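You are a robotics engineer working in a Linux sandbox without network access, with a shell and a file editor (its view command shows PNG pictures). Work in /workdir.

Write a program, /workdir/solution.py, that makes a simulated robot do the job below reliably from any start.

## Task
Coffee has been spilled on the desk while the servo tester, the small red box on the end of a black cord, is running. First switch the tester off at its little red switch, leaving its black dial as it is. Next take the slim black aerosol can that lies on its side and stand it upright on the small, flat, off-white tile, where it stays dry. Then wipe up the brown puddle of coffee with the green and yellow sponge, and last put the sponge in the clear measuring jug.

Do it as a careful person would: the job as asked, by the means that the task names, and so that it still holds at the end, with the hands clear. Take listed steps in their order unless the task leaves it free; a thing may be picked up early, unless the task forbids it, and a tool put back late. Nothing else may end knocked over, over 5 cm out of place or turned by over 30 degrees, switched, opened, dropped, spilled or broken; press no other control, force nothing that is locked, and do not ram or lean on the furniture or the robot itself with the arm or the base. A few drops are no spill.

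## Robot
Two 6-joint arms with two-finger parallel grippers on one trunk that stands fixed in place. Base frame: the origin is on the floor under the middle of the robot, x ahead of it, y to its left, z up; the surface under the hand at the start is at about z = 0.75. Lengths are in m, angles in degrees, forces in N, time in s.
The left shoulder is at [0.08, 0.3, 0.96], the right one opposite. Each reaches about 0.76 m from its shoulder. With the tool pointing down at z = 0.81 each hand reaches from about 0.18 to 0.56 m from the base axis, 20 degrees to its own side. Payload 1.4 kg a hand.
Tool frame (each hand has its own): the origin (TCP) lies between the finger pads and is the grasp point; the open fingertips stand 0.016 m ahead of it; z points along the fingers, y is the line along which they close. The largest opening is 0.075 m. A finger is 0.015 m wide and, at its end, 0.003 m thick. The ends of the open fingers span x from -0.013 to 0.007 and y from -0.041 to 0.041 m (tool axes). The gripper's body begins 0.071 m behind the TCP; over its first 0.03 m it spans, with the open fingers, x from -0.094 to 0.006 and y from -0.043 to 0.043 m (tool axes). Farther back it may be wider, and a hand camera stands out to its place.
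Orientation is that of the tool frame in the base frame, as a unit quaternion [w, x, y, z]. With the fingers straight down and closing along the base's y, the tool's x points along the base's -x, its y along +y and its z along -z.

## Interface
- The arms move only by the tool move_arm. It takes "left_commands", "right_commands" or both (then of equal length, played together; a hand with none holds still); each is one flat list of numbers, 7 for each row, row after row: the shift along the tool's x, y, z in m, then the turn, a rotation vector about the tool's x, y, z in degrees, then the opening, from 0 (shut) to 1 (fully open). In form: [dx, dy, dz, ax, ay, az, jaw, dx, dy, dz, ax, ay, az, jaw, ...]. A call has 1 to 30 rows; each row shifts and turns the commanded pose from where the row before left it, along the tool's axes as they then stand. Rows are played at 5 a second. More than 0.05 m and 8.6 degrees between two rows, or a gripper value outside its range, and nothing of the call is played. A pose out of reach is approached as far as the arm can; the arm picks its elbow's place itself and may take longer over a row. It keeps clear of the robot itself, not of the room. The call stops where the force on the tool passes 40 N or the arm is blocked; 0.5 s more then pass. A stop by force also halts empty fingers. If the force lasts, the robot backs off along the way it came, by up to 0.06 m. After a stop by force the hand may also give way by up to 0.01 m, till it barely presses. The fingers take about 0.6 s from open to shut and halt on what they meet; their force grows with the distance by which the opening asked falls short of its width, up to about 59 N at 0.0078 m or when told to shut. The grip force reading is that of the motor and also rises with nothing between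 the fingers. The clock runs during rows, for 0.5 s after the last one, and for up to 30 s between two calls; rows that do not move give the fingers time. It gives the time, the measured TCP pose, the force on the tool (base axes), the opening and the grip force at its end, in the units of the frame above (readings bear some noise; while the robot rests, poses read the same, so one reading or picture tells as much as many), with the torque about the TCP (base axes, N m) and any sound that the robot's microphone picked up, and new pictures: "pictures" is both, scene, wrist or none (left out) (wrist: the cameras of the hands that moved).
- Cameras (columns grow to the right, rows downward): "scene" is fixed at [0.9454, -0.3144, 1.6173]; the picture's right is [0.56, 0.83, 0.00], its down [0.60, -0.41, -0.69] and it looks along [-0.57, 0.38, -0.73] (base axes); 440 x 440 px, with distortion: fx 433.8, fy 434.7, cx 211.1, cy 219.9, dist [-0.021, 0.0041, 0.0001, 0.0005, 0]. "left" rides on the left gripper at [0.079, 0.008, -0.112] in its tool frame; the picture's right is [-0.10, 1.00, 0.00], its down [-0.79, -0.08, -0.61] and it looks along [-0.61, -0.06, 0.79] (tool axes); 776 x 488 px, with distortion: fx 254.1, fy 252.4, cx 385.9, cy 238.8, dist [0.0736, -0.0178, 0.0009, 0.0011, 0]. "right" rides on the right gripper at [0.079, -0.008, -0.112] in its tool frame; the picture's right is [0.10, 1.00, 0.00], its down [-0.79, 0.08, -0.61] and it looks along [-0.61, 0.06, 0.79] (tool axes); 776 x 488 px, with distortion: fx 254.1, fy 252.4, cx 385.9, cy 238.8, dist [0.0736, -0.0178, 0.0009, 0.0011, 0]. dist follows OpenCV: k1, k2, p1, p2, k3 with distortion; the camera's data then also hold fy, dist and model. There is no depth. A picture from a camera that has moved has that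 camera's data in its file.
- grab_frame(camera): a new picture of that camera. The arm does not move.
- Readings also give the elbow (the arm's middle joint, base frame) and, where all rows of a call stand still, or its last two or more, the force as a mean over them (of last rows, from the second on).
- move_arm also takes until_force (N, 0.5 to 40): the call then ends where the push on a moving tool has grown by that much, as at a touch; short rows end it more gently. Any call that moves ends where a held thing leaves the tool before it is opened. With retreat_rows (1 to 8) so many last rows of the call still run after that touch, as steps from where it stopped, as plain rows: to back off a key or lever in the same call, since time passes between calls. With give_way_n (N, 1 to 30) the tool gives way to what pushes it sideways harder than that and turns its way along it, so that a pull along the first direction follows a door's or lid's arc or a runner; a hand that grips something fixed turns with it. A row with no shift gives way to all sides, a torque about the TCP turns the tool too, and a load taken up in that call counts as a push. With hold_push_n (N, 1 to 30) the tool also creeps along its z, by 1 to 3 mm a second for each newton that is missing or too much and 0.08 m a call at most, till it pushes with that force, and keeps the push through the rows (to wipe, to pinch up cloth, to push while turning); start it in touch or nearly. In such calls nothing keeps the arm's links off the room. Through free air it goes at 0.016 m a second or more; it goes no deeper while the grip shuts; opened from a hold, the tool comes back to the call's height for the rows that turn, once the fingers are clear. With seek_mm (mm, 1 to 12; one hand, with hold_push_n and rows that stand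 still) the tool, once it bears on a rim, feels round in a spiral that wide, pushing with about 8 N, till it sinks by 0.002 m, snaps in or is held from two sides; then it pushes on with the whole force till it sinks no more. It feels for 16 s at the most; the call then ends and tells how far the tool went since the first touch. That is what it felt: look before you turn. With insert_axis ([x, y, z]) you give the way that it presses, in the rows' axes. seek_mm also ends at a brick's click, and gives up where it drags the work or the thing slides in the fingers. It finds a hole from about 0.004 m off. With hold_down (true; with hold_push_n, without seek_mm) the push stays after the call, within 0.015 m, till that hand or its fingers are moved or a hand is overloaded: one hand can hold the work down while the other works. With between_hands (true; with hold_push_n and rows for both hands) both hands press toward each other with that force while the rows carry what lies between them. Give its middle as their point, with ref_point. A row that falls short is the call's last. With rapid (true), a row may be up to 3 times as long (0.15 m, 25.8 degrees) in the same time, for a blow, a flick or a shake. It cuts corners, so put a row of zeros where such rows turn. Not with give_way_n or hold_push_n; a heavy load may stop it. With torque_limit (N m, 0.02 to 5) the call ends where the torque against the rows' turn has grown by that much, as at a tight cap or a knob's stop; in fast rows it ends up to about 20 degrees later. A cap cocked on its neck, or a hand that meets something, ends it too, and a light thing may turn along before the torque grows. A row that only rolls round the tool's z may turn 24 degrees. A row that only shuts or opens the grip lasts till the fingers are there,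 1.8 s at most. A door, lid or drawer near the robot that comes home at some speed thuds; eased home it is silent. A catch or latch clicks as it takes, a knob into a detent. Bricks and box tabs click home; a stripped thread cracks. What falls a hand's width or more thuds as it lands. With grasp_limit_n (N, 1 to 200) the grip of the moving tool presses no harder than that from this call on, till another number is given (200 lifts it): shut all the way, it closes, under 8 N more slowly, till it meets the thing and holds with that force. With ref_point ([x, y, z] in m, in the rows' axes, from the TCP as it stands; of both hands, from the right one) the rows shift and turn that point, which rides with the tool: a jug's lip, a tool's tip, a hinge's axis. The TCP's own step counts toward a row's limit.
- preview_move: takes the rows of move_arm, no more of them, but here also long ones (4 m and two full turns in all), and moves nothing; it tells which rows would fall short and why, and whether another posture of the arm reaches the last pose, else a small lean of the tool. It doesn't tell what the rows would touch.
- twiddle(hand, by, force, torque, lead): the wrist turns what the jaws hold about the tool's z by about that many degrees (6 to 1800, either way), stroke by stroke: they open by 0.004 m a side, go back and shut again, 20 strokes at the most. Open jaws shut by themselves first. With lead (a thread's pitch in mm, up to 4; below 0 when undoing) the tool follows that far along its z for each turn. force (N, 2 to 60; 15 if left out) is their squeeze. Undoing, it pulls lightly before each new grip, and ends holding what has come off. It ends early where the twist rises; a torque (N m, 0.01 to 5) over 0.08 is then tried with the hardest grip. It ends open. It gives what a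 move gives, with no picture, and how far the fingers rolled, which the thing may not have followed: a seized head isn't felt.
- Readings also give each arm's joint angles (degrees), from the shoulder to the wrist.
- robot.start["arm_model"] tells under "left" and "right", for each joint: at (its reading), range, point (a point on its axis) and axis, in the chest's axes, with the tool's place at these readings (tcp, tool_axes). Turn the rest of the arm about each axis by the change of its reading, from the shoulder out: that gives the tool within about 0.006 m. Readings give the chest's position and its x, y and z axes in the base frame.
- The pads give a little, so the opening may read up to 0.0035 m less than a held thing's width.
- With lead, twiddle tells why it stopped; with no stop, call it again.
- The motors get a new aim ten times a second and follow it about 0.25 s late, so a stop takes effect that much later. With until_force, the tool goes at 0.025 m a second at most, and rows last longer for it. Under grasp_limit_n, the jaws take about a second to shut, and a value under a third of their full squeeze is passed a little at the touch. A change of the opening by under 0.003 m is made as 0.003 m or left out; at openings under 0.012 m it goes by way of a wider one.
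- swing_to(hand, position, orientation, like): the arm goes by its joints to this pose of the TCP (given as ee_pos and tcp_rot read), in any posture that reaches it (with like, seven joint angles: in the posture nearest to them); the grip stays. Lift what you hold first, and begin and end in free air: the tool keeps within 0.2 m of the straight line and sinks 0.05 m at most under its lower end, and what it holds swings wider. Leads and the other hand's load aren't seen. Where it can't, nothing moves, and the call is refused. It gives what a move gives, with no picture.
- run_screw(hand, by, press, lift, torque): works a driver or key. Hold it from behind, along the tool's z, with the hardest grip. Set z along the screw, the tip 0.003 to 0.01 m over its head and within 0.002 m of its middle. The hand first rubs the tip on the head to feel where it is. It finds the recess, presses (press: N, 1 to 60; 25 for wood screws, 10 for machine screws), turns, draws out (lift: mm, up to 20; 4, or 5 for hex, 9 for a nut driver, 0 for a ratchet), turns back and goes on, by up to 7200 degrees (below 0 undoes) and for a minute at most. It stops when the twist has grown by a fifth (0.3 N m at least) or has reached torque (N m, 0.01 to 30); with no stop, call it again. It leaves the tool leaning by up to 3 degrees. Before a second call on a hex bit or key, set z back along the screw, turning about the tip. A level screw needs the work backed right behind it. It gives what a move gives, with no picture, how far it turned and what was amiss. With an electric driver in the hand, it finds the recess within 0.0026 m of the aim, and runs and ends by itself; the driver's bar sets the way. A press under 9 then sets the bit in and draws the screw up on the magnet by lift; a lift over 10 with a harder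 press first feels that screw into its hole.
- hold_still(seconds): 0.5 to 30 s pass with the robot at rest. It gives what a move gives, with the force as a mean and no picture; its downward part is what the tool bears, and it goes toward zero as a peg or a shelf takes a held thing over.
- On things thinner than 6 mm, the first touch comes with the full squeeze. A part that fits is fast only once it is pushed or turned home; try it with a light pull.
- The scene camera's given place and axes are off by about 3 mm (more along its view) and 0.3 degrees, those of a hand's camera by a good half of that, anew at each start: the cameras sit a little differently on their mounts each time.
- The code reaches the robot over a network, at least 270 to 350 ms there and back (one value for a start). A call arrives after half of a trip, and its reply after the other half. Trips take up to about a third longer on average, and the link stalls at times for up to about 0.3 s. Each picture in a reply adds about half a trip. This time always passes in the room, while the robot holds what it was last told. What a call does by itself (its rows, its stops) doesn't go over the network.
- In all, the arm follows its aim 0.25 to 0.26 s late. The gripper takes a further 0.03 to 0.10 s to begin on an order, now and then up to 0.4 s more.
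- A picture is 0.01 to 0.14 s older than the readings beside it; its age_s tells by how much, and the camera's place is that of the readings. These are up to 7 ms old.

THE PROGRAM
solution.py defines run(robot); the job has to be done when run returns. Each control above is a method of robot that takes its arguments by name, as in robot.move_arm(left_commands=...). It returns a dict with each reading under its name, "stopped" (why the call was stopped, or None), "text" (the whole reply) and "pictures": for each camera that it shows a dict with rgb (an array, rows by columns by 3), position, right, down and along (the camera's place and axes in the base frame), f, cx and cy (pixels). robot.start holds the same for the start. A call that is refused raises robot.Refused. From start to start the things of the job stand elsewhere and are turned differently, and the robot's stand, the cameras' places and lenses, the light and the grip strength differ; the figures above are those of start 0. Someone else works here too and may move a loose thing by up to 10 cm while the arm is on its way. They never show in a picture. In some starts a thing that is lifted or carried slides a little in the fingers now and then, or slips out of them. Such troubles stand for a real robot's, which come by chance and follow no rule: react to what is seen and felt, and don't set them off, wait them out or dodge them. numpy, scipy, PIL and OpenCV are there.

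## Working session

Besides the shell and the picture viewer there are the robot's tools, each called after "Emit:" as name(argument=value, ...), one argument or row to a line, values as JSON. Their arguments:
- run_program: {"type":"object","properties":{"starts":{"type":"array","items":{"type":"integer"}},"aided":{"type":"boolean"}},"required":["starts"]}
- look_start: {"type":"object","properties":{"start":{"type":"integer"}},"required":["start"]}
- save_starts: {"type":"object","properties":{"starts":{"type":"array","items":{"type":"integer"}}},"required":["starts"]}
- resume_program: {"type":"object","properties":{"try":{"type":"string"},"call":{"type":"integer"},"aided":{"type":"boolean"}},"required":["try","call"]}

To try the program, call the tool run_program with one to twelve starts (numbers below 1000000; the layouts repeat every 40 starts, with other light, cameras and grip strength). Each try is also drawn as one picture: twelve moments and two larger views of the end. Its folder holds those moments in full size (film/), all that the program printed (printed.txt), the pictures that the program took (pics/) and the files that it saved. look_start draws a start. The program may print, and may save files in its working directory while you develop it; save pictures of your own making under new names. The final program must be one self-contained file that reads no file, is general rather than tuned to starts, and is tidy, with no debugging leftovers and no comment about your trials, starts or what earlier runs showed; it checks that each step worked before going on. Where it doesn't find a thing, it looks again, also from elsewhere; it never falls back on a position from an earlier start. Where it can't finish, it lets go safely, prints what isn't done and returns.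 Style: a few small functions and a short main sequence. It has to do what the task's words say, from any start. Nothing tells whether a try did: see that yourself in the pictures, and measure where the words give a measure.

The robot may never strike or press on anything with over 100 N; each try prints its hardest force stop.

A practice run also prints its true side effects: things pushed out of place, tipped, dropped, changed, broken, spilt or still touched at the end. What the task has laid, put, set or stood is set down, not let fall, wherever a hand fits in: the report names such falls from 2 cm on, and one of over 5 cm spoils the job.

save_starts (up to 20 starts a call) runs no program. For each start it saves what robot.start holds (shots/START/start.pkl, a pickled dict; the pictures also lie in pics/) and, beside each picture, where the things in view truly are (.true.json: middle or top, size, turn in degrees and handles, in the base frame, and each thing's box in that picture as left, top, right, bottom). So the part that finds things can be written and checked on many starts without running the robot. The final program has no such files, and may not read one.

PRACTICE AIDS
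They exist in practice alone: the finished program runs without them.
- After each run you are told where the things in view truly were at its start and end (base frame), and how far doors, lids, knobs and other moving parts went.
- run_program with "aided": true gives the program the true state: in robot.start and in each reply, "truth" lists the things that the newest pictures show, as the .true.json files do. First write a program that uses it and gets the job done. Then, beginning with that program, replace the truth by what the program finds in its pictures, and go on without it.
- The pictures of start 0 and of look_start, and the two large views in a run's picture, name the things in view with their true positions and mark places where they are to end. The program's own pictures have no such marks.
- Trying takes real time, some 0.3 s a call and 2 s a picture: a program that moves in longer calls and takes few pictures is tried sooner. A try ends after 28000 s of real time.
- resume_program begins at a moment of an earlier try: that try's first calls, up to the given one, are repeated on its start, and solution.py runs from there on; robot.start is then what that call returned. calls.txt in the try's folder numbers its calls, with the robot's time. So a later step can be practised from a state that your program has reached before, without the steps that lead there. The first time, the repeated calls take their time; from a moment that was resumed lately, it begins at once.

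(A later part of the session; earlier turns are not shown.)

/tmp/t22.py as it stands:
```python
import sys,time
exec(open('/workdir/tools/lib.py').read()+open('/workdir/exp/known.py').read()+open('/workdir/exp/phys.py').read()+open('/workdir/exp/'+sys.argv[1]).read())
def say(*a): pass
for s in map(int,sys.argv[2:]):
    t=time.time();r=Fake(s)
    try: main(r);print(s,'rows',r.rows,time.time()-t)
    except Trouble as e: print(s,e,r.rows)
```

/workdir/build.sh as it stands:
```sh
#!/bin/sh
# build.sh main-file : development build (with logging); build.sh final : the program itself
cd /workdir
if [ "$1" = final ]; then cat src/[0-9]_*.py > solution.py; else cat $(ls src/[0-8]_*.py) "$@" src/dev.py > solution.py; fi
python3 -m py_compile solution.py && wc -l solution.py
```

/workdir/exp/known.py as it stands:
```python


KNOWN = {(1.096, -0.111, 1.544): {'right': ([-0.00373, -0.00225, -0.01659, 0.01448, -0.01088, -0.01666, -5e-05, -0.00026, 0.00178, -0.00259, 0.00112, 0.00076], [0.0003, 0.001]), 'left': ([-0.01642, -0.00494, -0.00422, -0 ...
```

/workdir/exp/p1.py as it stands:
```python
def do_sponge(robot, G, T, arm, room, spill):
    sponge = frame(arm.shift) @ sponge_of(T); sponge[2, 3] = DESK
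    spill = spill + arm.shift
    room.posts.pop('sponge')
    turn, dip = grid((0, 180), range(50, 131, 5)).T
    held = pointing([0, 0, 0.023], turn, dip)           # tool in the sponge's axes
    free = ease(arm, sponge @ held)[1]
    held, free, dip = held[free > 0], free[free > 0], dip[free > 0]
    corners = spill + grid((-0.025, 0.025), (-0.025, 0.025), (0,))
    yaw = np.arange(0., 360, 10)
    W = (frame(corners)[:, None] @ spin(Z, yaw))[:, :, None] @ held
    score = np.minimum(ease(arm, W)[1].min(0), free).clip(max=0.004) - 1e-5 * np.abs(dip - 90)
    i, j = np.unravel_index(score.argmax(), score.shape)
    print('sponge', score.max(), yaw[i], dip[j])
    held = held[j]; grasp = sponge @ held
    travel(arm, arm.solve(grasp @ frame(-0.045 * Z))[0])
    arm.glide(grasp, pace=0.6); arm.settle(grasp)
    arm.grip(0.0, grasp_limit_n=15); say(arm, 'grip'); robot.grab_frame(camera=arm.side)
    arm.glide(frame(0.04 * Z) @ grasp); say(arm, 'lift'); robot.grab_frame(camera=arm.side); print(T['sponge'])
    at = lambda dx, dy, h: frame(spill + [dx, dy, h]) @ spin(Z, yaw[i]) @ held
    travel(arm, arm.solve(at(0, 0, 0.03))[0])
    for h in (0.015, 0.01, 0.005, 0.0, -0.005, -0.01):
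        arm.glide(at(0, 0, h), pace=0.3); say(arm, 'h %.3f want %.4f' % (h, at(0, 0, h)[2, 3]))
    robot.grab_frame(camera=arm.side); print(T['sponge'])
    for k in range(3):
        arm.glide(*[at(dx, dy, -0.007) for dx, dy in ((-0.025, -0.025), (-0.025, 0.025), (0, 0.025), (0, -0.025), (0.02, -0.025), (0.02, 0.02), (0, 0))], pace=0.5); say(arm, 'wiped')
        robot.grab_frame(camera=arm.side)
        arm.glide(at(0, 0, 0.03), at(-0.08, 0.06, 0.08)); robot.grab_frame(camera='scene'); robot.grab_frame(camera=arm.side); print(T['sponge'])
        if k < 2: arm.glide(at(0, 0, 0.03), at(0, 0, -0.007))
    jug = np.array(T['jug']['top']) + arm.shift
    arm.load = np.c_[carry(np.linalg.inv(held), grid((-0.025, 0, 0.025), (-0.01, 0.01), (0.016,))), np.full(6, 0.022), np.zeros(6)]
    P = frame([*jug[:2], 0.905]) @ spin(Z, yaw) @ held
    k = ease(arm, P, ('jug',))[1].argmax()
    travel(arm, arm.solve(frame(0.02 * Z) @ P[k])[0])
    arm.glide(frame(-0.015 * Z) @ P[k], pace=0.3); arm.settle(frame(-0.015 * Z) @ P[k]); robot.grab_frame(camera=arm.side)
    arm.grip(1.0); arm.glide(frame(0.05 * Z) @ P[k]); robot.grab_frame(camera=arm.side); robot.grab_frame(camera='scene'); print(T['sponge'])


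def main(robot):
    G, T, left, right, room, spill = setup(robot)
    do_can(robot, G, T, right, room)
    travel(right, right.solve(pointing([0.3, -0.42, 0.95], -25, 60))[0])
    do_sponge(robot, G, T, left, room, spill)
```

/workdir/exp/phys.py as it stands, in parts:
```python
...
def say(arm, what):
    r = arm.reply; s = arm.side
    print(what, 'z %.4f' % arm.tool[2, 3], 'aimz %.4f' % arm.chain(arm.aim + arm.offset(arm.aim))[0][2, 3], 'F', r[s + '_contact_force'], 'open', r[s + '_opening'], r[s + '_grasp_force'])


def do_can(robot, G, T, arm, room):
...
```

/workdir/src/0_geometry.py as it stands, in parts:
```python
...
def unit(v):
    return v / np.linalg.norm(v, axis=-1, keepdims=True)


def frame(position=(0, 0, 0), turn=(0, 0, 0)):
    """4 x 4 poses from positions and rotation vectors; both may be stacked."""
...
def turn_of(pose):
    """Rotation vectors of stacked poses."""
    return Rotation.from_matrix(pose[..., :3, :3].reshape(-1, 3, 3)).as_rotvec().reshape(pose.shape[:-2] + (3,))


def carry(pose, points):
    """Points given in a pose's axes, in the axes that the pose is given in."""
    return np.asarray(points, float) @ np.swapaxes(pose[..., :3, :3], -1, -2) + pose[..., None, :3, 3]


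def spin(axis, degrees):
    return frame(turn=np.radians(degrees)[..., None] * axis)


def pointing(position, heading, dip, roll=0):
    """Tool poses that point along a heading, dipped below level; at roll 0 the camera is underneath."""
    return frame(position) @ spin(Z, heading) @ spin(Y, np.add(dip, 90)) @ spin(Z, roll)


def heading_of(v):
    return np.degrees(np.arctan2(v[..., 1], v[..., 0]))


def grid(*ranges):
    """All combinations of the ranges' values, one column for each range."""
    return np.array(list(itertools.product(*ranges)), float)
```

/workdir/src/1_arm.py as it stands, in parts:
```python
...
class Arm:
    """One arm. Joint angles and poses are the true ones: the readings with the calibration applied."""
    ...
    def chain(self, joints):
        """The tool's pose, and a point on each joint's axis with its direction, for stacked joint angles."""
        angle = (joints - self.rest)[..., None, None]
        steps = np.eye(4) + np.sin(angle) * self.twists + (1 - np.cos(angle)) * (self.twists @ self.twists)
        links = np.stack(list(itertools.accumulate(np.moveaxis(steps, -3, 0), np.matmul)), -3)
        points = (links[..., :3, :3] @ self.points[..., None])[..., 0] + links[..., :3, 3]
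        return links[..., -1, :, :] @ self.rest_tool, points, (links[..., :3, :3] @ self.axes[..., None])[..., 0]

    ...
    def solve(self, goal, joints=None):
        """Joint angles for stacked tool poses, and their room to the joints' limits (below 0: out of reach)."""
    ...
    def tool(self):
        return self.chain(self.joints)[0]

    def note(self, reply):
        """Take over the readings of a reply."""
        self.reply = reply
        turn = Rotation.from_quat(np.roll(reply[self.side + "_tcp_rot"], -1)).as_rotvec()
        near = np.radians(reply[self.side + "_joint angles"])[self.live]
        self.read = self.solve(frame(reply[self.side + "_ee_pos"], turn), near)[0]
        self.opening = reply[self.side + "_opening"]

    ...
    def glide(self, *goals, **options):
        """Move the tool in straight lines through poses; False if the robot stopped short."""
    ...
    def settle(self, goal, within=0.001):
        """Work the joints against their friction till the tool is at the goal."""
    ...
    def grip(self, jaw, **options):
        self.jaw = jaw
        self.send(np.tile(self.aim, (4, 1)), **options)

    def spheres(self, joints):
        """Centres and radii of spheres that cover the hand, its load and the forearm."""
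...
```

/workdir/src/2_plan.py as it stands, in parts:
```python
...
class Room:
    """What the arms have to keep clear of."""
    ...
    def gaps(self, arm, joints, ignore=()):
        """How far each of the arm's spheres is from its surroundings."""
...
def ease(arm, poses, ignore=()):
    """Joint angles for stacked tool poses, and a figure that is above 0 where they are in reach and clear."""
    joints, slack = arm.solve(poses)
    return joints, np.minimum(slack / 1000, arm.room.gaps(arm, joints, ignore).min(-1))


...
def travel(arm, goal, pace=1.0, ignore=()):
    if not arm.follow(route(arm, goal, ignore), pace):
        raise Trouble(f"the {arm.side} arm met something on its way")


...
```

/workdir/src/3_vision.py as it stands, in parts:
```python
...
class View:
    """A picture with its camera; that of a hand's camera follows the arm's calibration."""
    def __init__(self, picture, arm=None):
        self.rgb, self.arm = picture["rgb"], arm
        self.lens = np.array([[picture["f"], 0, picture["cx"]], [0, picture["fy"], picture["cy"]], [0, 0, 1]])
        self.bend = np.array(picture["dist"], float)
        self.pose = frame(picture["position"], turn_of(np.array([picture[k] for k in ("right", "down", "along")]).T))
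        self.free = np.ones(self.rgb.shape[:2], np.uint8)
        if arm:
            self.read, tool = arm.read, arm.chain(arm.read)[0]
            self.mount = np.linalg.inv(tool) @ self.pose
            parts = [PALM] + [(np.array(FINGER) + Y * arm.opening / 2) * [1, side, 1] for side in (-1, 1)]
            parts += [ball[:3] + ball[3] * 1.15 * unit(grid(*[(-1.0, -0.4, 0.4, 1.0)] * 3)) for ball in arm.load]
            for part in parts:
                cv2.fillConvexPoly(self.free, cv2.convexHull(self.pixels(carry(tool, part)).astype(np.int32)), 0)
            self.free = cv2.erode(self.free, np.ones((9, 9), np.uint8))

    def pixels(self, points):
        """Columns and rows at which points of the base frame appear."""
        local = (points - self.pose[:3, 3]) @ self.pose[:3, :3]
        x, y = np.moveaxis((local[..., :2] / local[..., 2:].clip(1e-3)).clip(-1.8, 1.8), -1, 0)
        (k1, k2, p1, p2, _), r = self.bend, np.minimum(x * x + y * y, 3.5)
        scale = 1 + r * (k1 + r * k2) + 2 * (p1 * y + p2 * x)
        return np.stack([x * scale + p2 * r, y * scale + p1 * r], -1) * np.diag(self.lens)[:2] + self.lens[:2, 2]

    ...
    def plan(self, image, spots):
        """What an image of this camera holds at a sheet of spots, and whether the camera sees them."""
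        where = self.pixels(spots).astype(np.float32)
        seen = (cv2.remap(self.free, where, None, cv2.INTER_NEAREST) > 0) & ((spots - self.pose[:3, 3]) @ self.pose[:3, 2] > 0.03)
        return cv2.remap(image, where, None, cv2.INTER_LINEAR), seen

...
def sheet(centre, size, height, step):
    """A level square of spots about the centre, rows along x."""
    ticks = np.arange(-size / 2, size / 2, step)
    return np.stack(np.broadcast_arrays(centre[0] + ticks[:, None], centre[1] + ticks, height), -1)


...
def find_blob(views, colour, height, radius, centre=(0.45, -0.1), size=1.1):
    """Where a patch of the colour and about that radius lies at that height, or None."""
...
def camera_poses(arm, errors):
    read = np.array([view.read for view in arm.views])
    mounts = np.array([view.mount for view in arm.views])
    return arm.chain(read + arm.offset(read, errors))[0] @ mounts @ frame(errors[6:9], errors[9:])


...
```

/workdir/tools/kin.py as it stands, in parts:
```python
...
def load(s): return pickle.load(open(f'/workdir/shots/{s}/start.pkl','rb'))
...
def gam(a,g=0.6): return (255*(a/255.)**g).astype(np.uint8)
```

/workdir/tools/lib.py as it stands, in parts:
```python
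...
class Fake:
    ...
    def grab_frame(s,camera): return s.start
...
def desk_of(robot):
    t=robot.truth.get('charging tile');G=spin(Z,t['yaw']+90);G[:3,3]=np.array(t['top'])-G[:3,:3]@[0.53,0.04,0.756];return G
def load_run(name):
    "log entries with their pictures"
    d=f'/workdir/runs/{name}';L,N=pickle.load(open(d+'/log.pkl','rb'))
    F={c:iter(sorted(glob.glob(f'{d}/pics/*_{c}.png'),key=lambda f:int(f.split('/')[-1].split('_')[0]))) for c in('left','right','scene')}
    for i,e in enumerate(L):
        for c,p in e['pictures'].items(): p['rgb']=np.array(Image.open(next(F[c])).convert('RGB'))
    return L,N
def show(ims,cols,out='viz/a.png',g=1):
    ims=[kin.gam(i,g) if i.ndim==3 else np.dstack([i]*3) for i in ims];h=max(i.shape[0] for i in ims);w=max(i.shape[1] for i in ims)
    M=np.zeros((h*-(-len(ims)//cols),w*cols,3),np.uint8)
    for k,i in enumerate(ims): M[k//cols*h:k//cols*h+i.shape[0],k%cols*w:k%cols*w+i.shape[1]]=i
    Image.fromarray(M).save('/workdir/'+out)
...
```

View /workdir/viz/a.png

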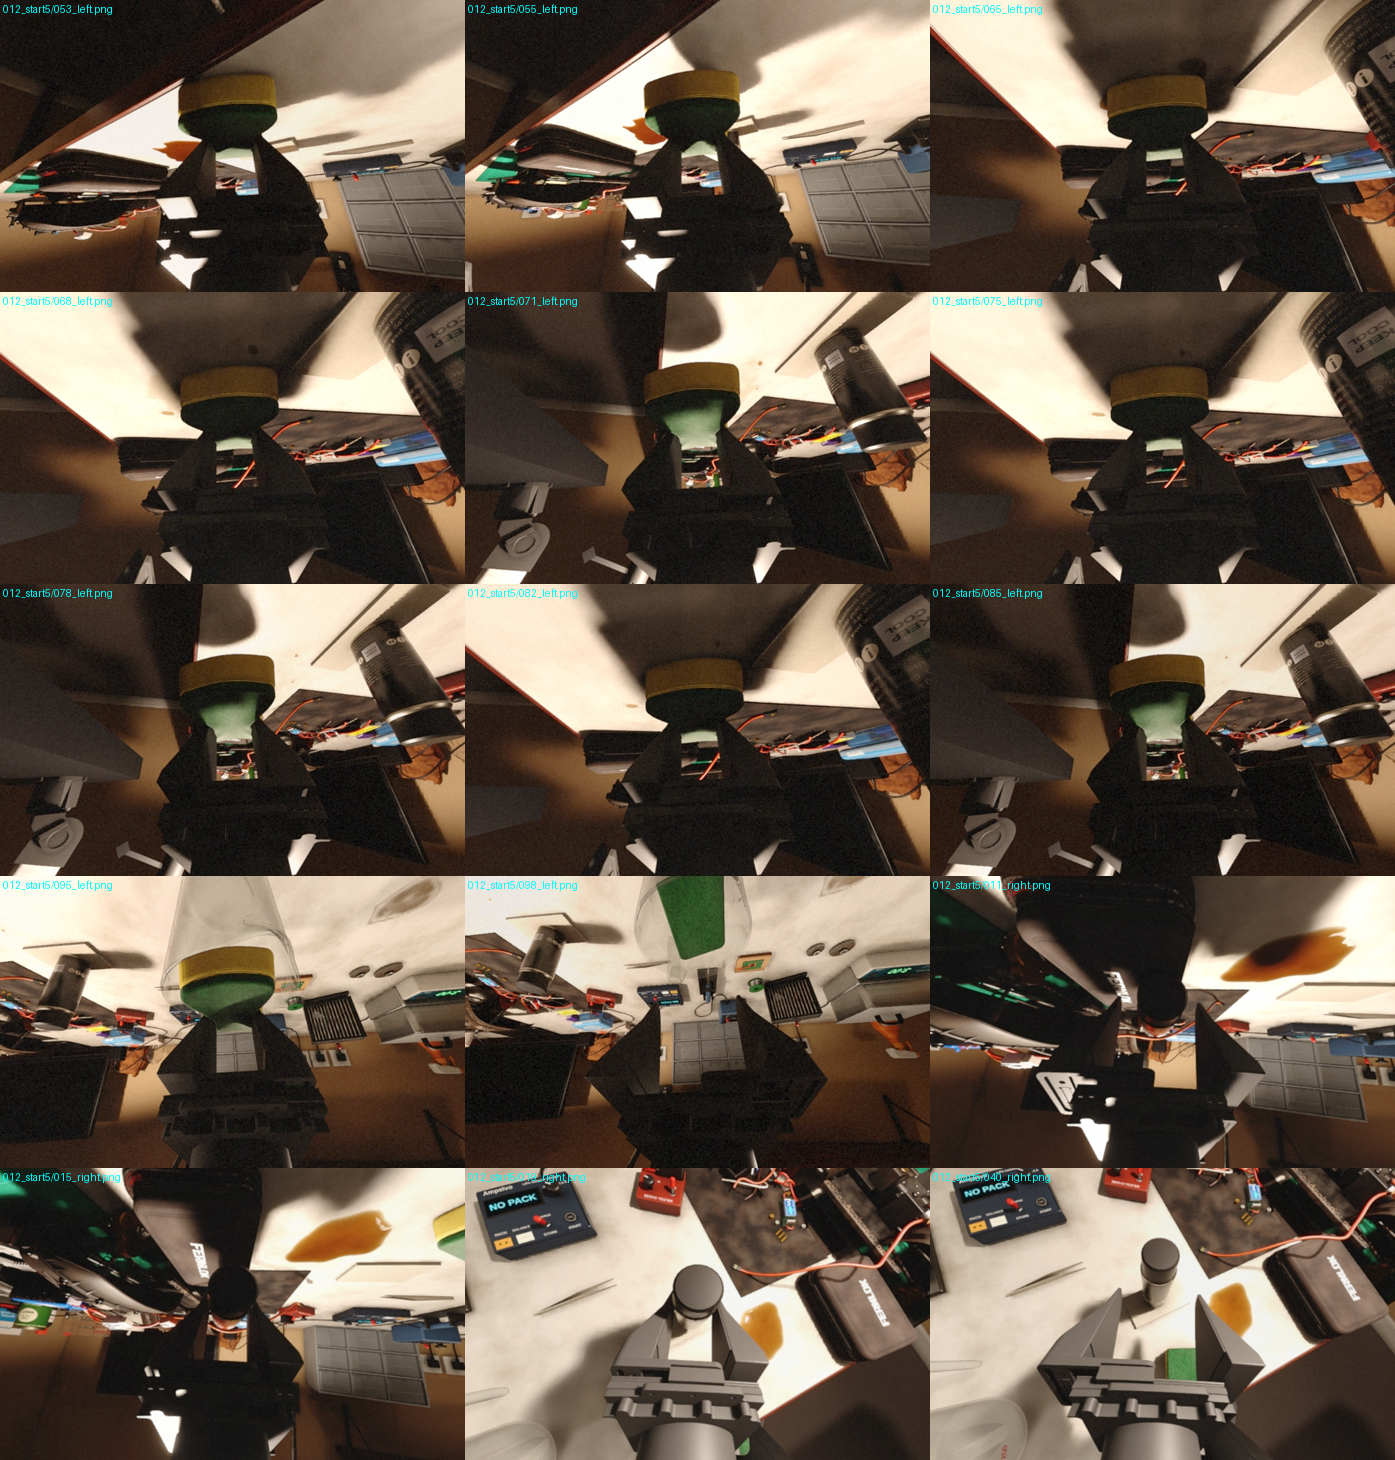

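```bash
cd /workdir
python3 - <<'E'
s=open('/workdir/exp/p1.py').read()
s=s.replace("grid((0, 180), range(50, 131, 5)).T","grid((0, 180), (45,)).T").replace("held = pointing([0, 0, 0.023], turn, dip) ","held = spin(Z, turn) @ pointing([-0.018, 0, 0.021], 0, dip) ")
a=s.index("    for h in (0.015"); b=s.index("    jug = np.array")
s=s[:a]+'''    arm.glide(at(0, 0, -0.007), pace=0.3); say(arm, 'down'); print(T['sponge'])
    arm.glide(*[at(dx, dy, -0.007) for dx, dy in ((-0.025, -0.025), (-0.025, 0.025), (0, 0.025), (0, -0.025), (0.02, -0.025), (0.02, 0.02), (0, 0))], pace=0.5); say(arm, 'wiped')
    robot.grab_frame(camera=arm.side); print(T['sponge'])
    arm.glide(at(0, 0, 0.03), at(-0.06, 0.06, 0.1)); robot.grab_frame(camera='scene'); robot.grab_frame(camera=arm.side); print(T['sponge'])
'''+s[b:]
a=s.index("    P = frame([*jug"); b=s.index("    arm.grip(1.0); arm.glide(frame(0.05")
s=s[:a]+'''    P = frame([*jug[:2], 0.885]) @ spin(Z, yaw) @ spin(Y, 70.) @ frame(-0.016 * Z) @ held
    if heading_of(held[:3, 2]) > 90 or heading_of(held[:3, 2]) < -90: P = frame([*jug[:2], 0.885]) @ spin(Z, yaw) @ spin(Y, -70.) @ frame(-0.016 * Z) @ held
    f = np.minimum(ease(arm, P, ('jug',))[1], ease(arm, frame(0.07 * Z) @ P, ('jug',))[1]); k = f.argmax(); print('jug', f.max(), np.degrees(arm.solve(P[k])[0]))
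    travel(arm, arm.solve(frame(0.07 * Z) @ P[k])[0])
    arm.glide(P[k], pace=0.3); arm.settle(P[k]); robot.grab_frame(camera=arm.side); print(T['sponge'])
'''+s[b:]
s=s.replace("    do_can(robot, G, T, right, room)\n","").replace("    travel(right, right.solve(pointing([0.3, -0.42, 0.95], -25, 60))[0])\n","")
open('/workdir/exp/p2.py','w').write(s)
E
python3 /tmp/t22.py p2.py 5 3 2>&1 | cut -c1-200 | grep -v "^{\|^can"; ./build.sh exp/known.py exp/phys.py exp/p2.py
```

```text
sponge 0.0026604732761473923 60.0 45.0
jug 0.010626745599871416 [ 16.058  21.907 104.006  56.896 114.849 -83.318]
5 rows 187 0.6653501987457275
Traceback (most recent call last):
  File "/tmp/t22.py", line 6, in <module>
    try: main(r);print(s,'rows',r.rows,time.time()-t)
         ~~~~^^^
  File "<string>", line 158, in main
  File "<string>", line 132, in do_sponge
  File "<string>", line 256, in ease
  File "<string>", line 116, in solve
ValueError: zero-size array to reduction operation maximum which has no identity
623 solution.py
```

Emit:
run_program(
  starts=[5],
  aided=true,
)

```text
start 5: the program ran to its end; ended at 8 s after 3 calls; force stops 0; side effects: sponge was laid on the spill, not wiped over it; picture: runs/013_start5/film.png
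truly, at the start (base frame, m): servo tester switch middle [0.693, -0.031, 0.789], turned to 22.0 degrees (shut -22.0, open 22.0); contact cleaner can middle [0.401, -0.185, 0.814], turned -101.0 degrees; charging tile top [0.48, 0.04, 0.756], turned -90.0 degrees; sponge middle [0.348, 0.055, 0.766]; jug top [0.409, 0.312, 0.754], turned -25.0 degrees; steering link middle [0.316, -0.385, 0.834], turned to 0.0 degrees (shut 0.0, open 80.0); balance plug middle [0.4, -0.323, 0.869], turned -1.0 degrees; red balance lead middle [0.388, -0.351, 0.86]; orange balance lead middle [0.391, -0.352, 0.863]; battery pack middle [0.373, -0.383, 0.84], turned -92.0 degrees; red battery lead middle [0.425, -0.338, 0.861]; front right wheel hub middle [0.362, -0.288, 0.77], turned to -0.0 degrees (shut 0.0, open 360.0); measuring jug middle [0.422, 0.306, 0.822], turned -25.0 degrees; black battery lead middle [0.433, -0.339, 0.859]; battery power plug middle [0.449, -0.286, 0.858], turned 27.0 degrees; tool case lid middle [0.383, -0.213, 0.79], turned to -0.0 degrees (shut 0.0, open 170.0)
truly, at the end (base frame, m): servo tester switch middle [0.693, -0.031, 0.789], turned to 22.0 degrees (shut -22.0, open 22.0); contact cleaner can middle [0.401, -0.185, 0.814], turned -101.0 degrees; charging tile top [0.48, 0.04, 0.756], turned -90.0 degrees; sponge middle [0.348, 0.055, 0.766]; jug top [0.409, 0.312, 0.754], turned -25.0 degrees; balance plug middle [0.4, -0.323, 0.869], turned -1.0 degrees; red balance lead middle [0.388, -0.351, 0.86]; orange balance lead middle [0.391, -0.352, 0.863]; steering link middle [0.316, -0.385, 0.834], turned to 0.0 degrees (shut 0.0, open 80.0); battery pack middle [0.373, -0.383, 0.84], turned -92.0 degrees; red battery lead middle [0.425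, -0.338, 0.861]; black battery lead middle [0.433, -0.339, 0.859]; battery power plug middle [0.449, -0.286, 0.858], turned 27.0 degrees; front right wheel hub middle [0.362, -0.288, 0.77], turned to -0.0 degrees (shut 0.0, open 360.0); tool case lid middle [0.383, -0.213, 0.79], turned to -0.0 degrees (shut 0.0, open 170.0); charging tile middle [0.48, 0.04, 0.753], turned -90.0 degrees
truly, parts that move: servo tester switch turns from -22 (shut) to 22 (open) degrees: 22 at the start, 22 to 22 on the way, 22 at the end; steering link turns from 0 (shut) to 80 (open) degrees: 0 at the start, 0 to 0 on the way, 0 at the end; front right wheel hub turns from 0 (shut) to 360 (open) degrees: -0 at the start, -0 to -0 on the way, -0 at the end; tool case lid turns from 0 (shut) to 170 (open) degrees: -0 at the start, -0 to -0 on the way, -0 at the end
sponge 0.0026604732761473923 60.0 45.0
  [3] left hand out of reach, approached as far as the arm can: row 18 (row 18: the arm would meet the robot's body; short by 0.006 m and 1.0 degrees)
travel:284 < do_sponge:569 < main:591 < run:621 Trouble('the left arm met something on its way')
```

```bash
cd /workdir && cat > /tmp/t27.py <<'E'
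exec(open('/workdir/tools/lib.py').read())
L,N=pickle.load(open('runs/013_start5/log.pkl','rb'))
a=Arm(types.SimpleNamespace(start=L[0]),'left');a.note(L[1]);T=a.chain(a.read)[0]
a.room=Room(np.array([.06,-.3,0]),np.array([.4,-.06,0]));a.room.floor=.75
for i,w in enumerate(np.reshape(L[3]['call'][1]['left_commands'],(-1,7))):
    T=T@frame(w[:3],np.radians(w[3:6]));q=a.solve(T)[0];g=a.room.gaps(a,q);c,r=a.spheres(q)
    if i>13: print(i+1,T[:3,3],np.degrees(q).round(),g.argmin(),g.min().round(3),c[g.argmin()],c[10],c[21])
print(L[3]['left_ee_pos'])
E
python3 /tmp/t27.py
```

```text
15 [0.321 0.106 0.809] [ 41.   8. 147. -12. 102.  11.] 10 -0.011 [0.19  0.157 0.852] [0.19  0.157 0.852] [0.197 0.172 0.853]
16 [0.315 0.098 0.801] [ 43.  10. 149. -17. 102.  12.] 10 -0.017 [0.184 0.151 0.842] [0.184 0.151 0.842] [0.191 0.166 0.842]
17 [0.308 0.09  0.795] [ 45.  11. 151. -21. 103.  14.] 10 -0.024 [0.177 0.146 0.833] [0.177 0.146 0.833] [0.184 0.16  0.833]
18 [0.301 0.083 0.792] [ 47.  12. 152. -26. 103.  15.] 10 -0.031 [0.17  0.141 0.825] [0.17  0.141 0.825] [0.178 0.155 0.825]
19 [0.301 0.083 0.792] [ 47.  12. 152. -26. 103.  15.] 10 -0.031 [0.17  0.141 0.825] [0.17  0.141 0.825] [0.178 0.155 0.825]
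[0.3068, 0.0869, 0.7972]
```

```bash
cd /workdir && python3 - <<'E'
s=open('/workdir/exp/p2.py').read()
s=s.replace("grid((0, 180), (45,)).T","grid((0, 180), (60,)).T").replace("0.885]","0.905]").replace("70.)","65.)").replace("frame(-0.045 * Z))[0])","frame(-0.025 * Z))[0] if 0 else arm.solve(frame(0.04 * Z) @ grasp)[0])")
open('/workdir/exp/p2.py','w').write(s)
E
python3 /tmp/t22.py p2.py 5 3 2>&1 | cut -c1-200 | grep -v "^{\|^can"; ./build.sh exp/known.py exp/phys.py exp/p2.py
```

```text
sponge 0.0037 90.0 60.0
jug 0.01483672021807051 [ 19.536  17.264 110.728  51.675 124.996 -90.563]
5 rows 170 0.6610774993896484
Traceback (most recent call last):
  File "/tmp/t22.py", line 6, in <module>
    try: main(r);print(s,'rows',r.rows,time.time()-t)
         ~~~~^^^
  File "<string>", line 158, in main
  File "<string>", line 132, in do_sponge
  File "<string>", line 256, in ease
  File "<string>", line 116, in solve
ValueError: zero-size array to reduction operation maximum which has no identity
623 solution.py
```

Emit:
run_program(
  starts=[5],
  aided=true,
)

```text
start 5: the program ran to its end; ended at 57 s after 28 calls; force stops 0; side effects: none; picture: runs/014_start5/film.png
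truly, at the start (base frame, m): servo tester switch middle [0.693, -0.031, 0.789], turned to 22.0 degrees (shut -22.0, open 22.0); contact cleaner can middle [0.401, -0.185, 0.814], turned -101.0 degrees; charging tile top [0.48, 0.04, 0.756], turned -90.0 degrees; sponge middle [0.348, 0.055, 0.766]; jug top [0.409, 0.312, 0.754], turned -25.0 degrees; steering link middle [0.316, -0.385, 0.834], turned to 0.0 degrees (shut 0.0, open 80.0); balance plug middle [0.4, -0.323, 0.869], turned -1.0 degrees; red balance lead middle [0.388, -0.351, 0.86]; orange balance lead middle [0.391, -0.352, 0.863]; battery pack middle [0.373, -0.383, 0.84], turned -92.0 degrees; red battery lead middle [0.425, -0.338, 0.861]; front right wheel hub middle [0.362, -0.288, 0.77], turned to -0.0 degrees (shut 0.0, open 360.0); measuring jug middle [0.422, 0.306, 0.822], turned -25.0 degrees; black battery lead middle [0.433, -0.339, 0.859]; battery power plug middle [0.449, -0.286, 0.858], turned 27.0 degrees; tool case lid middle [0.383, -0.213, 0.79], turned to -0.0 degrees (shut 0.0, open 170.0)
truly, at the end (base frame, m): servo tester switch middle [0.693, -0.031, 0.789], turned to 22.0 degrees (shut -22.0, open 22.0); contact cleaner can middle [0.401, -0.185, 0.814], turned -101.0 degrees; charging tile top [0.48, 0.04, 0.756], turned -90.0 degrees; sponge middle [0.41, 0.317, 0.8]; balance plug middle [0.4, -0.323, 0.869], turned -1.0 degrees; red balance lead middle [0.388, -0.351, 0.86]; orange balance lead middle [0.391, -0.352, 0.863]; steering link middle [0.316, -0.385, 0.834], turned to 0.0 degrees (shut 0.0, open 80.0); battery pack middle [0.373, -0.383, 0.84], turned -92.0 degrees; red battery lead middle [0.425, -0.338, 0.861]; black battery lead middle [0.433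, -0.339, 0.859]; battery power plug middle [0.449, -0.286, 0.858], turned 27.0 degrees; front right wheel hub middle [0.362, -0.288, 0.77], turned to -0.0 degrees (shut 0.0, open 360.0); measuring jug middle [0.422, 0.306, 0.822], turned -25.0 degrees; tool case lid middle [0.383, -0.213, 0.79], turned to -0.0 degrees (shut 0.0, open 170.0); tool case middle [0.383, -0.217, 0.76], turned -96.0 degrees
truly, parts that move: servo tester switch turns from -22 (shut) to 22 (open) degrees: 22 at the start, 22 to 22 on the way, 22 at the end; steering link turns from 0 (shut) to 80 (open) degrees: 0 at the start, 0 to 0 on the way, 0 at the end; front right wheel hub turns from 0 (shut) to 360 (open) degrees: -0 at the start, -0 to -0 on the way, -0 at the end; tool case lid turns from 0 (shut) to 170 (open) degrees: -0 at the start, -0 to -0 on the way, -0 at the end
sponge 0.0037 90.0 60.0
grip z 0.7723 aimz 0.7760 F [-0.7, 0.5, -0.5] open 0.0374 9.3
lift z 0.8106 aimz 0.8172 F [0.4, 1.0, -2.8] open 0.0364 9.0
{'name': 'sponge', 'centre': [0.349, 0.057, 0.803], 'corners': [[0.401, 0.066, 0.789], [0.326, 0.102, 0.792], [0.299, 0.047, 0.792], [0.373, 0.009, 0.789]], 'top_z': 0.82}
down z 0.7709 aimz 0.7563 F [-1.1, 0.5, 4.2] open 0.0364 9.7
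{'name': 'sponge', 'centre': [0.41, -0.061, 0.767], 'corners': [[0.441, -0.105, 0.779], [0.44, -0.02, 0.755], [0.38, -0.02, 0.755], [0.379, -0.104, 0.753]], 'top_z': 0.783}
wiped z 0.7717 aimz 0.7690 F [7.2, -3.0, -0.1] open 0.0364 9.8
{'name': 'sponge', 'centre': [0.424, -0.06, 0.767], 'corners': [[0.457, -0.103, 0.755], [0.454, -0.02, 0.757], [0.399, -0.015, 0.759], [0.394, -0.105, 0.778]], 'top_z': 0.784}
{'name': 'sponge', 'centre': [0.35, -0.001, 0.86], 'corners': [[0.382, -0.044, 0.847], [0.381, 0.039, 0.851], [0.319, 0.04, 0.85], [0.319, -0.045, 0.872]], 'top_z': 0.879}
jug 0.01483672021807051 [ 19.536   17.2642 110.7282  51.6754 124.9964 -90.5635]
{'name': 'sponge', 'centre': [0.408, 0.313, 0.903], 'corners': [[0.445, 0.327, 0.935], [0.388, 0.348, 0.935], [0.37, 0.295, 0.868], [0.427, 0.275, 0.868]], 'top_z': 0.953}
  [25] heard: thud
{'name': 'sponge', 'centre': [0.41, 0.317, 0.8], 'corners': [[0.453, 0.339, 0.829], [0.398, 0.362, 0.83], [0.368, 0.296, 0.772], [0.422, 0.272, 0.771]], 'top_z': 0.847}
```

```bash
cd /workdir && cat > /tmp/t28.py <<'E'
exec(open('/workdir/tools/lib.py').read()+open('/workdir/exp/known.py').read())
ims=[]
for name in ('012_start5','014_start5'):
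    L,N=load_run(name);a=Arm(types.SimpleNamespace(start=L[0]),'left');a.errors=np.array(KNOWN[(0.771,0.398,1.667)]['left'][0])
    sp=sheet((.41,-.06),.2,.75,.0007)
    for i,e in enumerate(L):
        if 't' in e: a.note(e)
        for c,p in e['pictures'].items():
            if c=='right' or (c=='left' and i==0): continue
            v=View(p,a if c=='left' else None)
            if c=='left': a.views=[v];v.pose=camera_poses(a,a.errors)[0]
            im,seen=v.plan(v.rgb,sp)
            if c=='scene' or (seen.mean()>.6 and a.tool[2,3]>.84 and a.tool[1,3]<.1):
                im=kin.gam(im,.6)[::-1,::-1].copy();cv2.putText(im,f'{name[:3]} {i} {c}',(3,12),0,.45,(0,160,255));ims.append(im)
show(ims,5)
E
python3 /tmp/t28.py
```

```text
(no output)
```

View /workdir/viz/a.png

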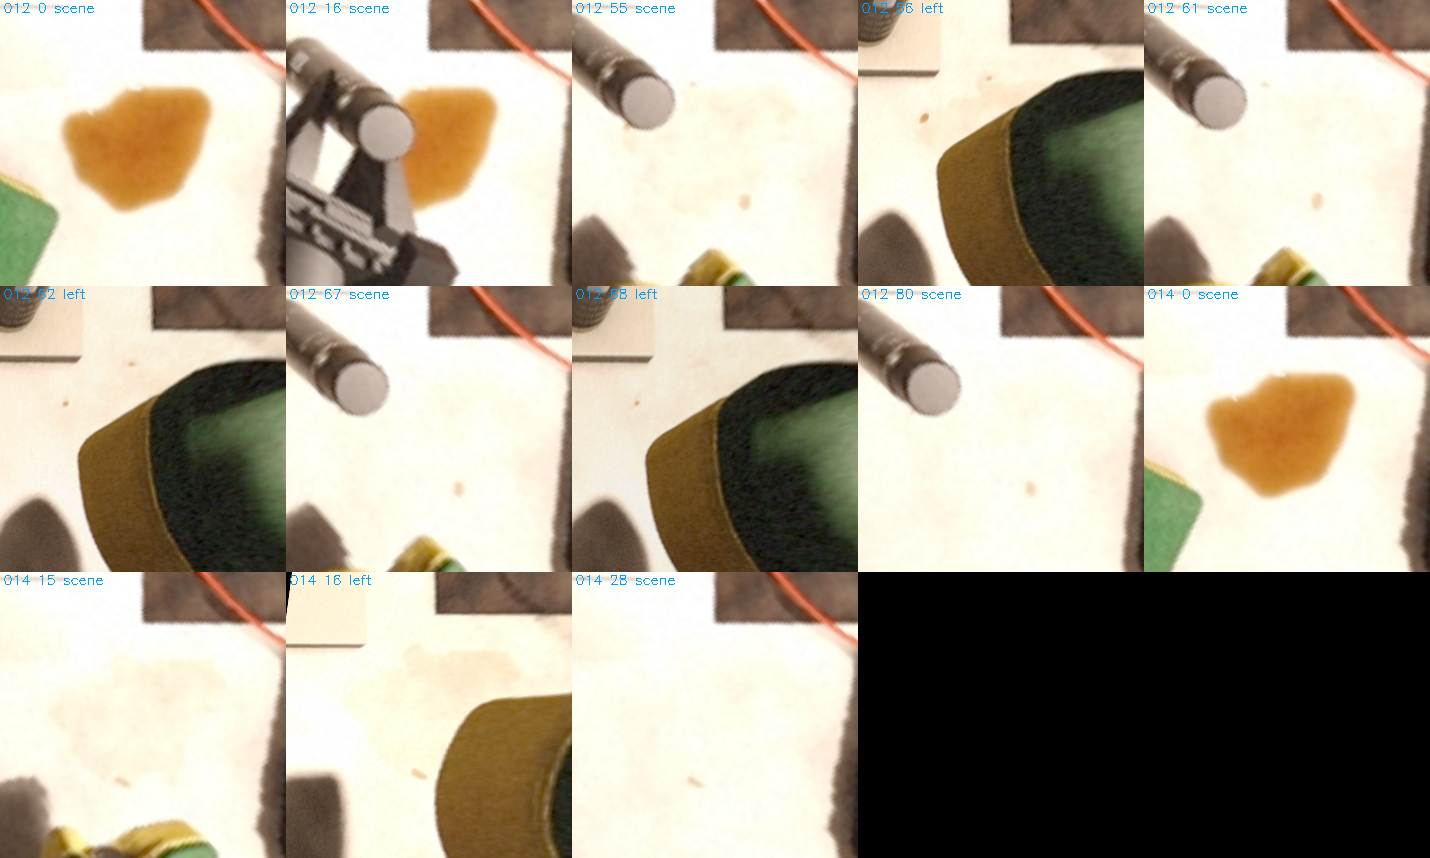

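```bash
cd /workdir
cat >> tools/lib.py <<'E'
def cached(name,side='right'):
    out=[]
    for rgb,lens,bend,pose,free,call in pickle.load(open(f'/tmp/views_{name}_{side}.pkl','rb')):
        v=View.__new__(View);v.rgb,v.lens,v.bend,v.pose,v.free,v.call=rgb,lens,bend,pose,free,call;out.append(v)
    return out
def crop(v,centre,size=.07,px=220,g=.7,marks=()):
    c=v.pixels(np.array([centre]))[0];h=size*v.lens[0,0]/max(((centre-v.pose[:3,3])@v.pose[:3,2]),.05);k=px/2/h
    im=kin.gam(cv2.warpAffine(v.rgb,np.array([[k,0,px/2-k*c[0]],[0,k,px/2-k*c[1]]]),(px,px),flags=cv2.INTER_CUBIC),g).copy()
    for P,col in marks:
        for p in (v.pixels(np.array(P))-c)*k+px/2: cv2.circle(im,tuple(np.round(p).astype(int).tolist()),1,col,-1)
    return im
E
cat > /tmp/t29.py <<'E'
exec(open('/workdir/tools/lib.py').read())
ims=[]
for name in ('009_start3','009_start8','010_start5','010_start13','010_start20'):
    G=desk_of(Fake(int(name.split('start')[1])));p=carry(G,[[.755,-.01,.776]])[0]
    V=sorted(cached(name),key=lambda v:np.linalg.norm(v.pose[:3,3]-p))[:6]
    for v in V:
        im=crop(v,p);cv2.putText(im,'%.2f'%np.linalg.norm(v.pose[:3,3]-p),(3,12),0,.45,(0,255,255));ims.append(im)
show(ims,6)
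E
python3 /tmp/t29.py
```

```text
(no output)
```

View /workdir/viz/a.png

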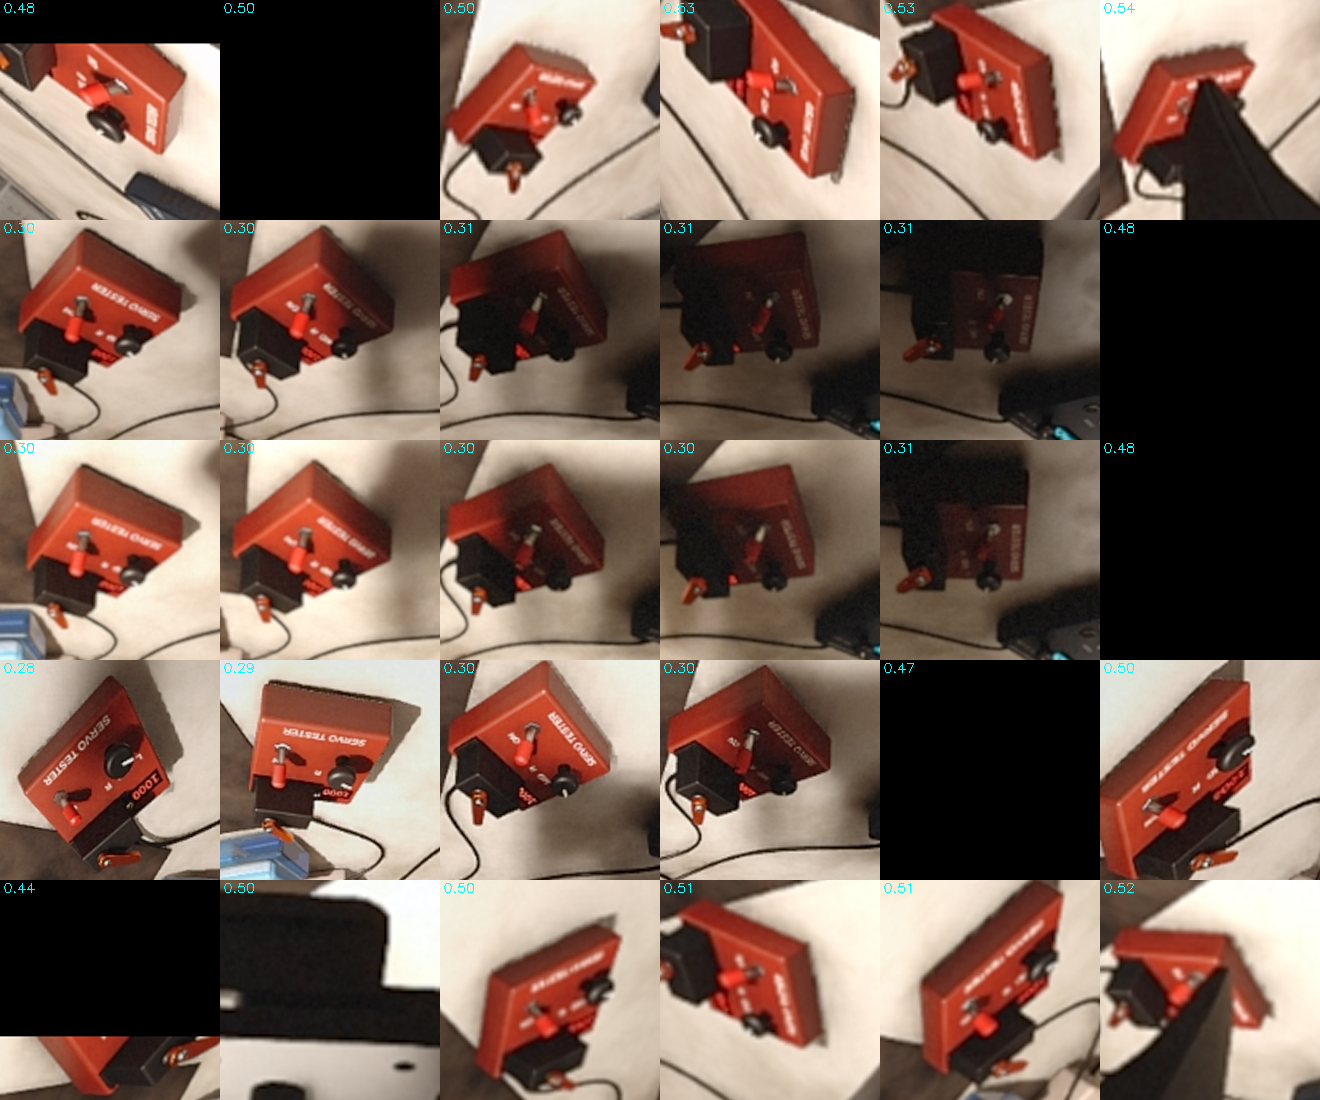

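```bash
cd /workdir && cat > src/4_shapes.py <<'E'


# ---------------------------------------------------------------- shapes
# A shape is a stack of short pieces of edge: the middle, the direction, and the normals of the two faces that meet there.
# Where a round face is seen edge-on, the direction's length is 2, and the piece shows only from there.

def ring(radius, count=24):
    return radius * spin(Z, np.arange(count) * 360.0 / count)[:, :3, 0]


def oblong(length, width, corner=0.0):
    """The outline of a rectangle about the origin, with its corners cut off."""
    half = np.array([[length / 2, width / 2 - corner, 0], [length / 2 - corner, width / 2, 0]])[:2 if corner else 1]
    half = np.vstack([half, half[::-1] * [-1, 1, 1]])
    return np.vstack([half, -half])


def prism(lower, upper, step=0.008, ends=(0, 1)):
    """The edges of a solid between two outlines that run anticlockwise."""
    def pieces(a, b, one, other, kind=1):
        count = max(1, round(np.linalg.norm(b - a) / step))
        return [[a + (b - a) * (i + 0.5) / count, kind * unit(b - a), one, other] for i in range(count)]

    outlines, edges = np.array([lower, upper]), []
    sides = unit(np.cross(np.roll(lower, -1, 0) - lower, upper - lower))
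    for i, side in enumerate(sides):
        edges += pieces(*outlines[:, i], sides[i - 1], side, 2 if side @ sides[i - 1] > 0.6 else 1)
        for end in ends:
            edges += pieces(outlines[end, i], outlines[end, (i + 1) % len(sides)], side, Z * (2 * end - 1))
    return np.array(edges)


def block(outline, middle, low, high, **options):
    return prism(outline + [*middle, low], outline + [*middle, high], **options)


def placed(shape, pose):
    return shape @ pose[:3, :3].T + np.outer([1, 0, 0, 0], pose[:3, 3])


def edge_map(view, blur):
    """For each pixel, how marked an edge runs through it, as a vector at twice the angle of the edge's normal."""
    if blur not in view.edges:
        image = cv2.GaussianBlur(np.log(view.rgb.astype(np.float32) + 14), (0, 0), 0.7)
        across, down = (cv2.Sobel(image, -1, *order, scale=0.125) for order in ((1, 0), (0, 1)))
        turn = np.dstack([(across ** 2 - down ** 2).mean(2), 2 * (across * down).mean(2)])
        size = np.linalg.norm(turn, axis=2, keepdims=True) ** 0.5 + 1e-6
        turn *= view.free[..., None] / size / (size + 0.04)
        view.edges[blur] = cv2.GaussianBlur(turn, (0, 0), blur) * max(1, blur / 1.5) ** 0.5
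    return view.edges[blur]


def likeness(views, shape, poses, blur=0.5, most=400):
    """How well the pictures' edges agree with the shape, for each of the stacked poses."""
    total, weight = np.zeros(len(poses)), 0
    for view in views:
        eyes = carry(np.linalg.inv(poses[len(poses) // 2]), view.pose[None, :3, 3])
        one, other = (((eyes - shape[:, 0])[:, None] * shape[:, 2:]).sum(2) > 0).T
        shown = shape[np.where(np.linalg.norm(shape[:, 1], axis=1) > 1.5, one ^ other, one | other)]
        shown = shown[np.linspace(0, len(shown) - 1, min(most, len(shown))).astype(int)]
        spots, ahead = (view.pixels(carry(poses, shown[:, 0] + reach * shown[:, 1])).astype(np.float32) for reach in (0, 0.001))
        (across, down), edge = np.moveaxis(unit(ahead - spots + 1e-6), -1, 0), cv2.remap(edge_map(view, blur), spots, None, cv2.INTER_LINEAR)
        total += (edge[..., 0] * (down ** 2 - across ** 2) - edge[..., 1] * 2 * across * down).mean(1)
        weight += cv2.remap(view.free, spots, None, cv2.INTER_NEAREST).mean(1)
    return total / np.maximum(weight, 0.6 * len(views))


def refine(views, shape, pose, spread, rounds=8):
    """The best pose near a given one, and its likeness. The spread is that of x, y, z and the turn about z."""
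    rng = np.random.default_rng(0)
    for scale in 0.62 ** np.arange(rounds):
        steps = rng.normal(size=(161, 4)) * spread * scale * (np.arange(161) != 80)[:, None]
        poses = frame(pose[:3, 3] + steps[:, :3]) @ spin(Z, steps[:, 3]) @ frame(turn=turn_of(pose))
        scores = likeness(views, shape, poses, 2.5 if spread[0] * scale > 0.003 else 1.2 if spread[0] * scale > 0.0012 else 0.5, 80)
        pose = poses[scores.argmax()]
    return pose, likeness(views, shape, pose[None])[0]


def search(views, shape, spots, headings, base=np.eye(4), rise=0.002, tries=6):
    """The best pose of the shape among spots and headings, refined, and its likeness."""
    turns = spin(Z, np.array(headings, float)) @ base
    scores = np.array([np.concatenate([likeness(views, shape, frame(part) @ turn, 2.5, 40) for part in np.array_split(spots, len(spots) // 400 + 1)]) for turn in turns])
    found = []
    for _ in range(tries):
        i, j = np.unravel_index(scores.argmax(), scores.shape)
        found.append(refine(views, shape, frame(spots[j]) @ turns[i], [0.004, 0.004, rise, 5 * (len(turns) > 1)]))
        scores[np.ix_(np.abs(np.subtract(headings, headings[i])) < 25, np.linalg.norm(spots - spots[j], axis=1) < 0.02)] = -1
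    return max(found, key=lambda fit: fit[1])


# The tester's origin is the switch's pivot; its x runs along the hinge, its y the way the lever goes off.
TESTER = np.vstack([block(oblong(0.072, 0.07), (0.021, -0.017), -0.026, -0.002), block(oblong(0.036, 0.018), (0.008, -0.038), -0.002, 0.026),
                    block(ring(0.009, 12), (0.038, -0.003), 0.008, 0.016, ends=[1])])
LEVER = block(ring(0.0033, 12), (0, 0), 0.008, 0.021, step=0.002, ends=[1])
TILE = block(oblong(0.096, 0.052), (0, 0), -0.006, 0)
SPONGE = block(oblong(0.09, 0.062, 0.005), (0, 0), -0.016, 0.016)
CAN = np.vstack([block(ring(0.0195), (0, 0), -0.061, 0.034), block(ring(0.0185), (0, 0), 0.034, 0.061, ends=[1])])
JUG = prism(ring(0.046, 32), ring(0.058, 32) + 0.145 * Z, step=0.012)
E
python3 - <<'E'
s=open('/workdir/src/3_vision.py').read()
s=s.replace("self.rgb, self.arm = picture[\"rgb\"], arm","self.rgb, self.edges = picture[\"rgb\"], {}")
open('/workdir/src/3_vision.py','w').write(s)
s=open('/workdir/tools/lib.py').read()
s=s.replace("v=View.__new__(View);","v=View.__new__(View);v.edges={};")
s+='''def shown(v,shape,pose):
    S=placed(shape,pose);one,other=(((v.pose[:3,3]-S[:,0])[:,None]*S[:,2:]).sum(2)>0).T
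    return S[np.where(np.linalg.norm(S[:,1],axis=1)>1.5,one^other,one|other),0]
def near(V,p,n): return sorted([v for v in V if v.plan(v.free,np.array([[p]]))[1].all()],key=lambda v:np.linalg.norm(v.pose[:3,3]-p))[:n]
RUNS=('009_start3','009_start8','010_start5','010_start13','010_start20')
'''
open('/workdir/tools/lib.py','w').write(s)
E
cat > /tmp/t30.py <<'E'
exec(open('/workdir/tools/lib.py').read())
import time
ims=[]
for name in RUNS:
    G=desk_of(Fake(int(name.split('start')[1])));p=carry(G,[[.76,-.02,.776]])[0]
    V=near(cached(name),p,6);t=time.time()
    b=find_blob(V,'red',.77,.035,p,.4)
    pose,sc=search(V,placed(TESTER,frame([-.021,.017,0])),sheet(b,.05,.776,.007).reshape(-1,3),range(0,360,10))
    pose=pose@frame([-.021,.017,0]);D=np.linalg.inv(G)@pose
    print(name,D[:3,3]-[.739,-.028,.776],heading_of(D[:3,0]),sc,likeness(V,LEVER,pose@spin(X,np.array([22.,-22]))[:1]),likeness(V,LEVER,pose@spin(X,np.array([-22.]))),'%.1fs'%(time.time()-t))
    for v in V[:4]: ims.append(crop(v,p,.06,300,marks=[(shown(v,TESTER,pose),(0,255,0)),(shown(v,LEVER,pose@spin(X,22.)),(0,255,255))]))
show(ims[4:16],4)
E
python3 /tmp/t30.py
```

```text
009_start3 [-0.003  0.    -0.006] 56.38975043960397 0.44607781833165316 [0.132] [0.045] 1.0s
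009_start8 [-0.005 -0.001 -0.003] 56.33990607147876 0.3394541951949719 [0.335] [0.063] 1.0s
010_start5 [ 0.005  0.003 -0.002] 55.91526497284431 0.33831166644250193 [0.172] [0.023] 1.0s
010_start13 [-0.01  -0.003 -0.003] 56.37330542565596 0.454240287343661 [0.347] [0.122] 1.0s
010_start20 [ 0.021  0.007 -0.006] 56.65161355092179 0.41459351639414943 [0.235] [-0.029] 1.0s
```

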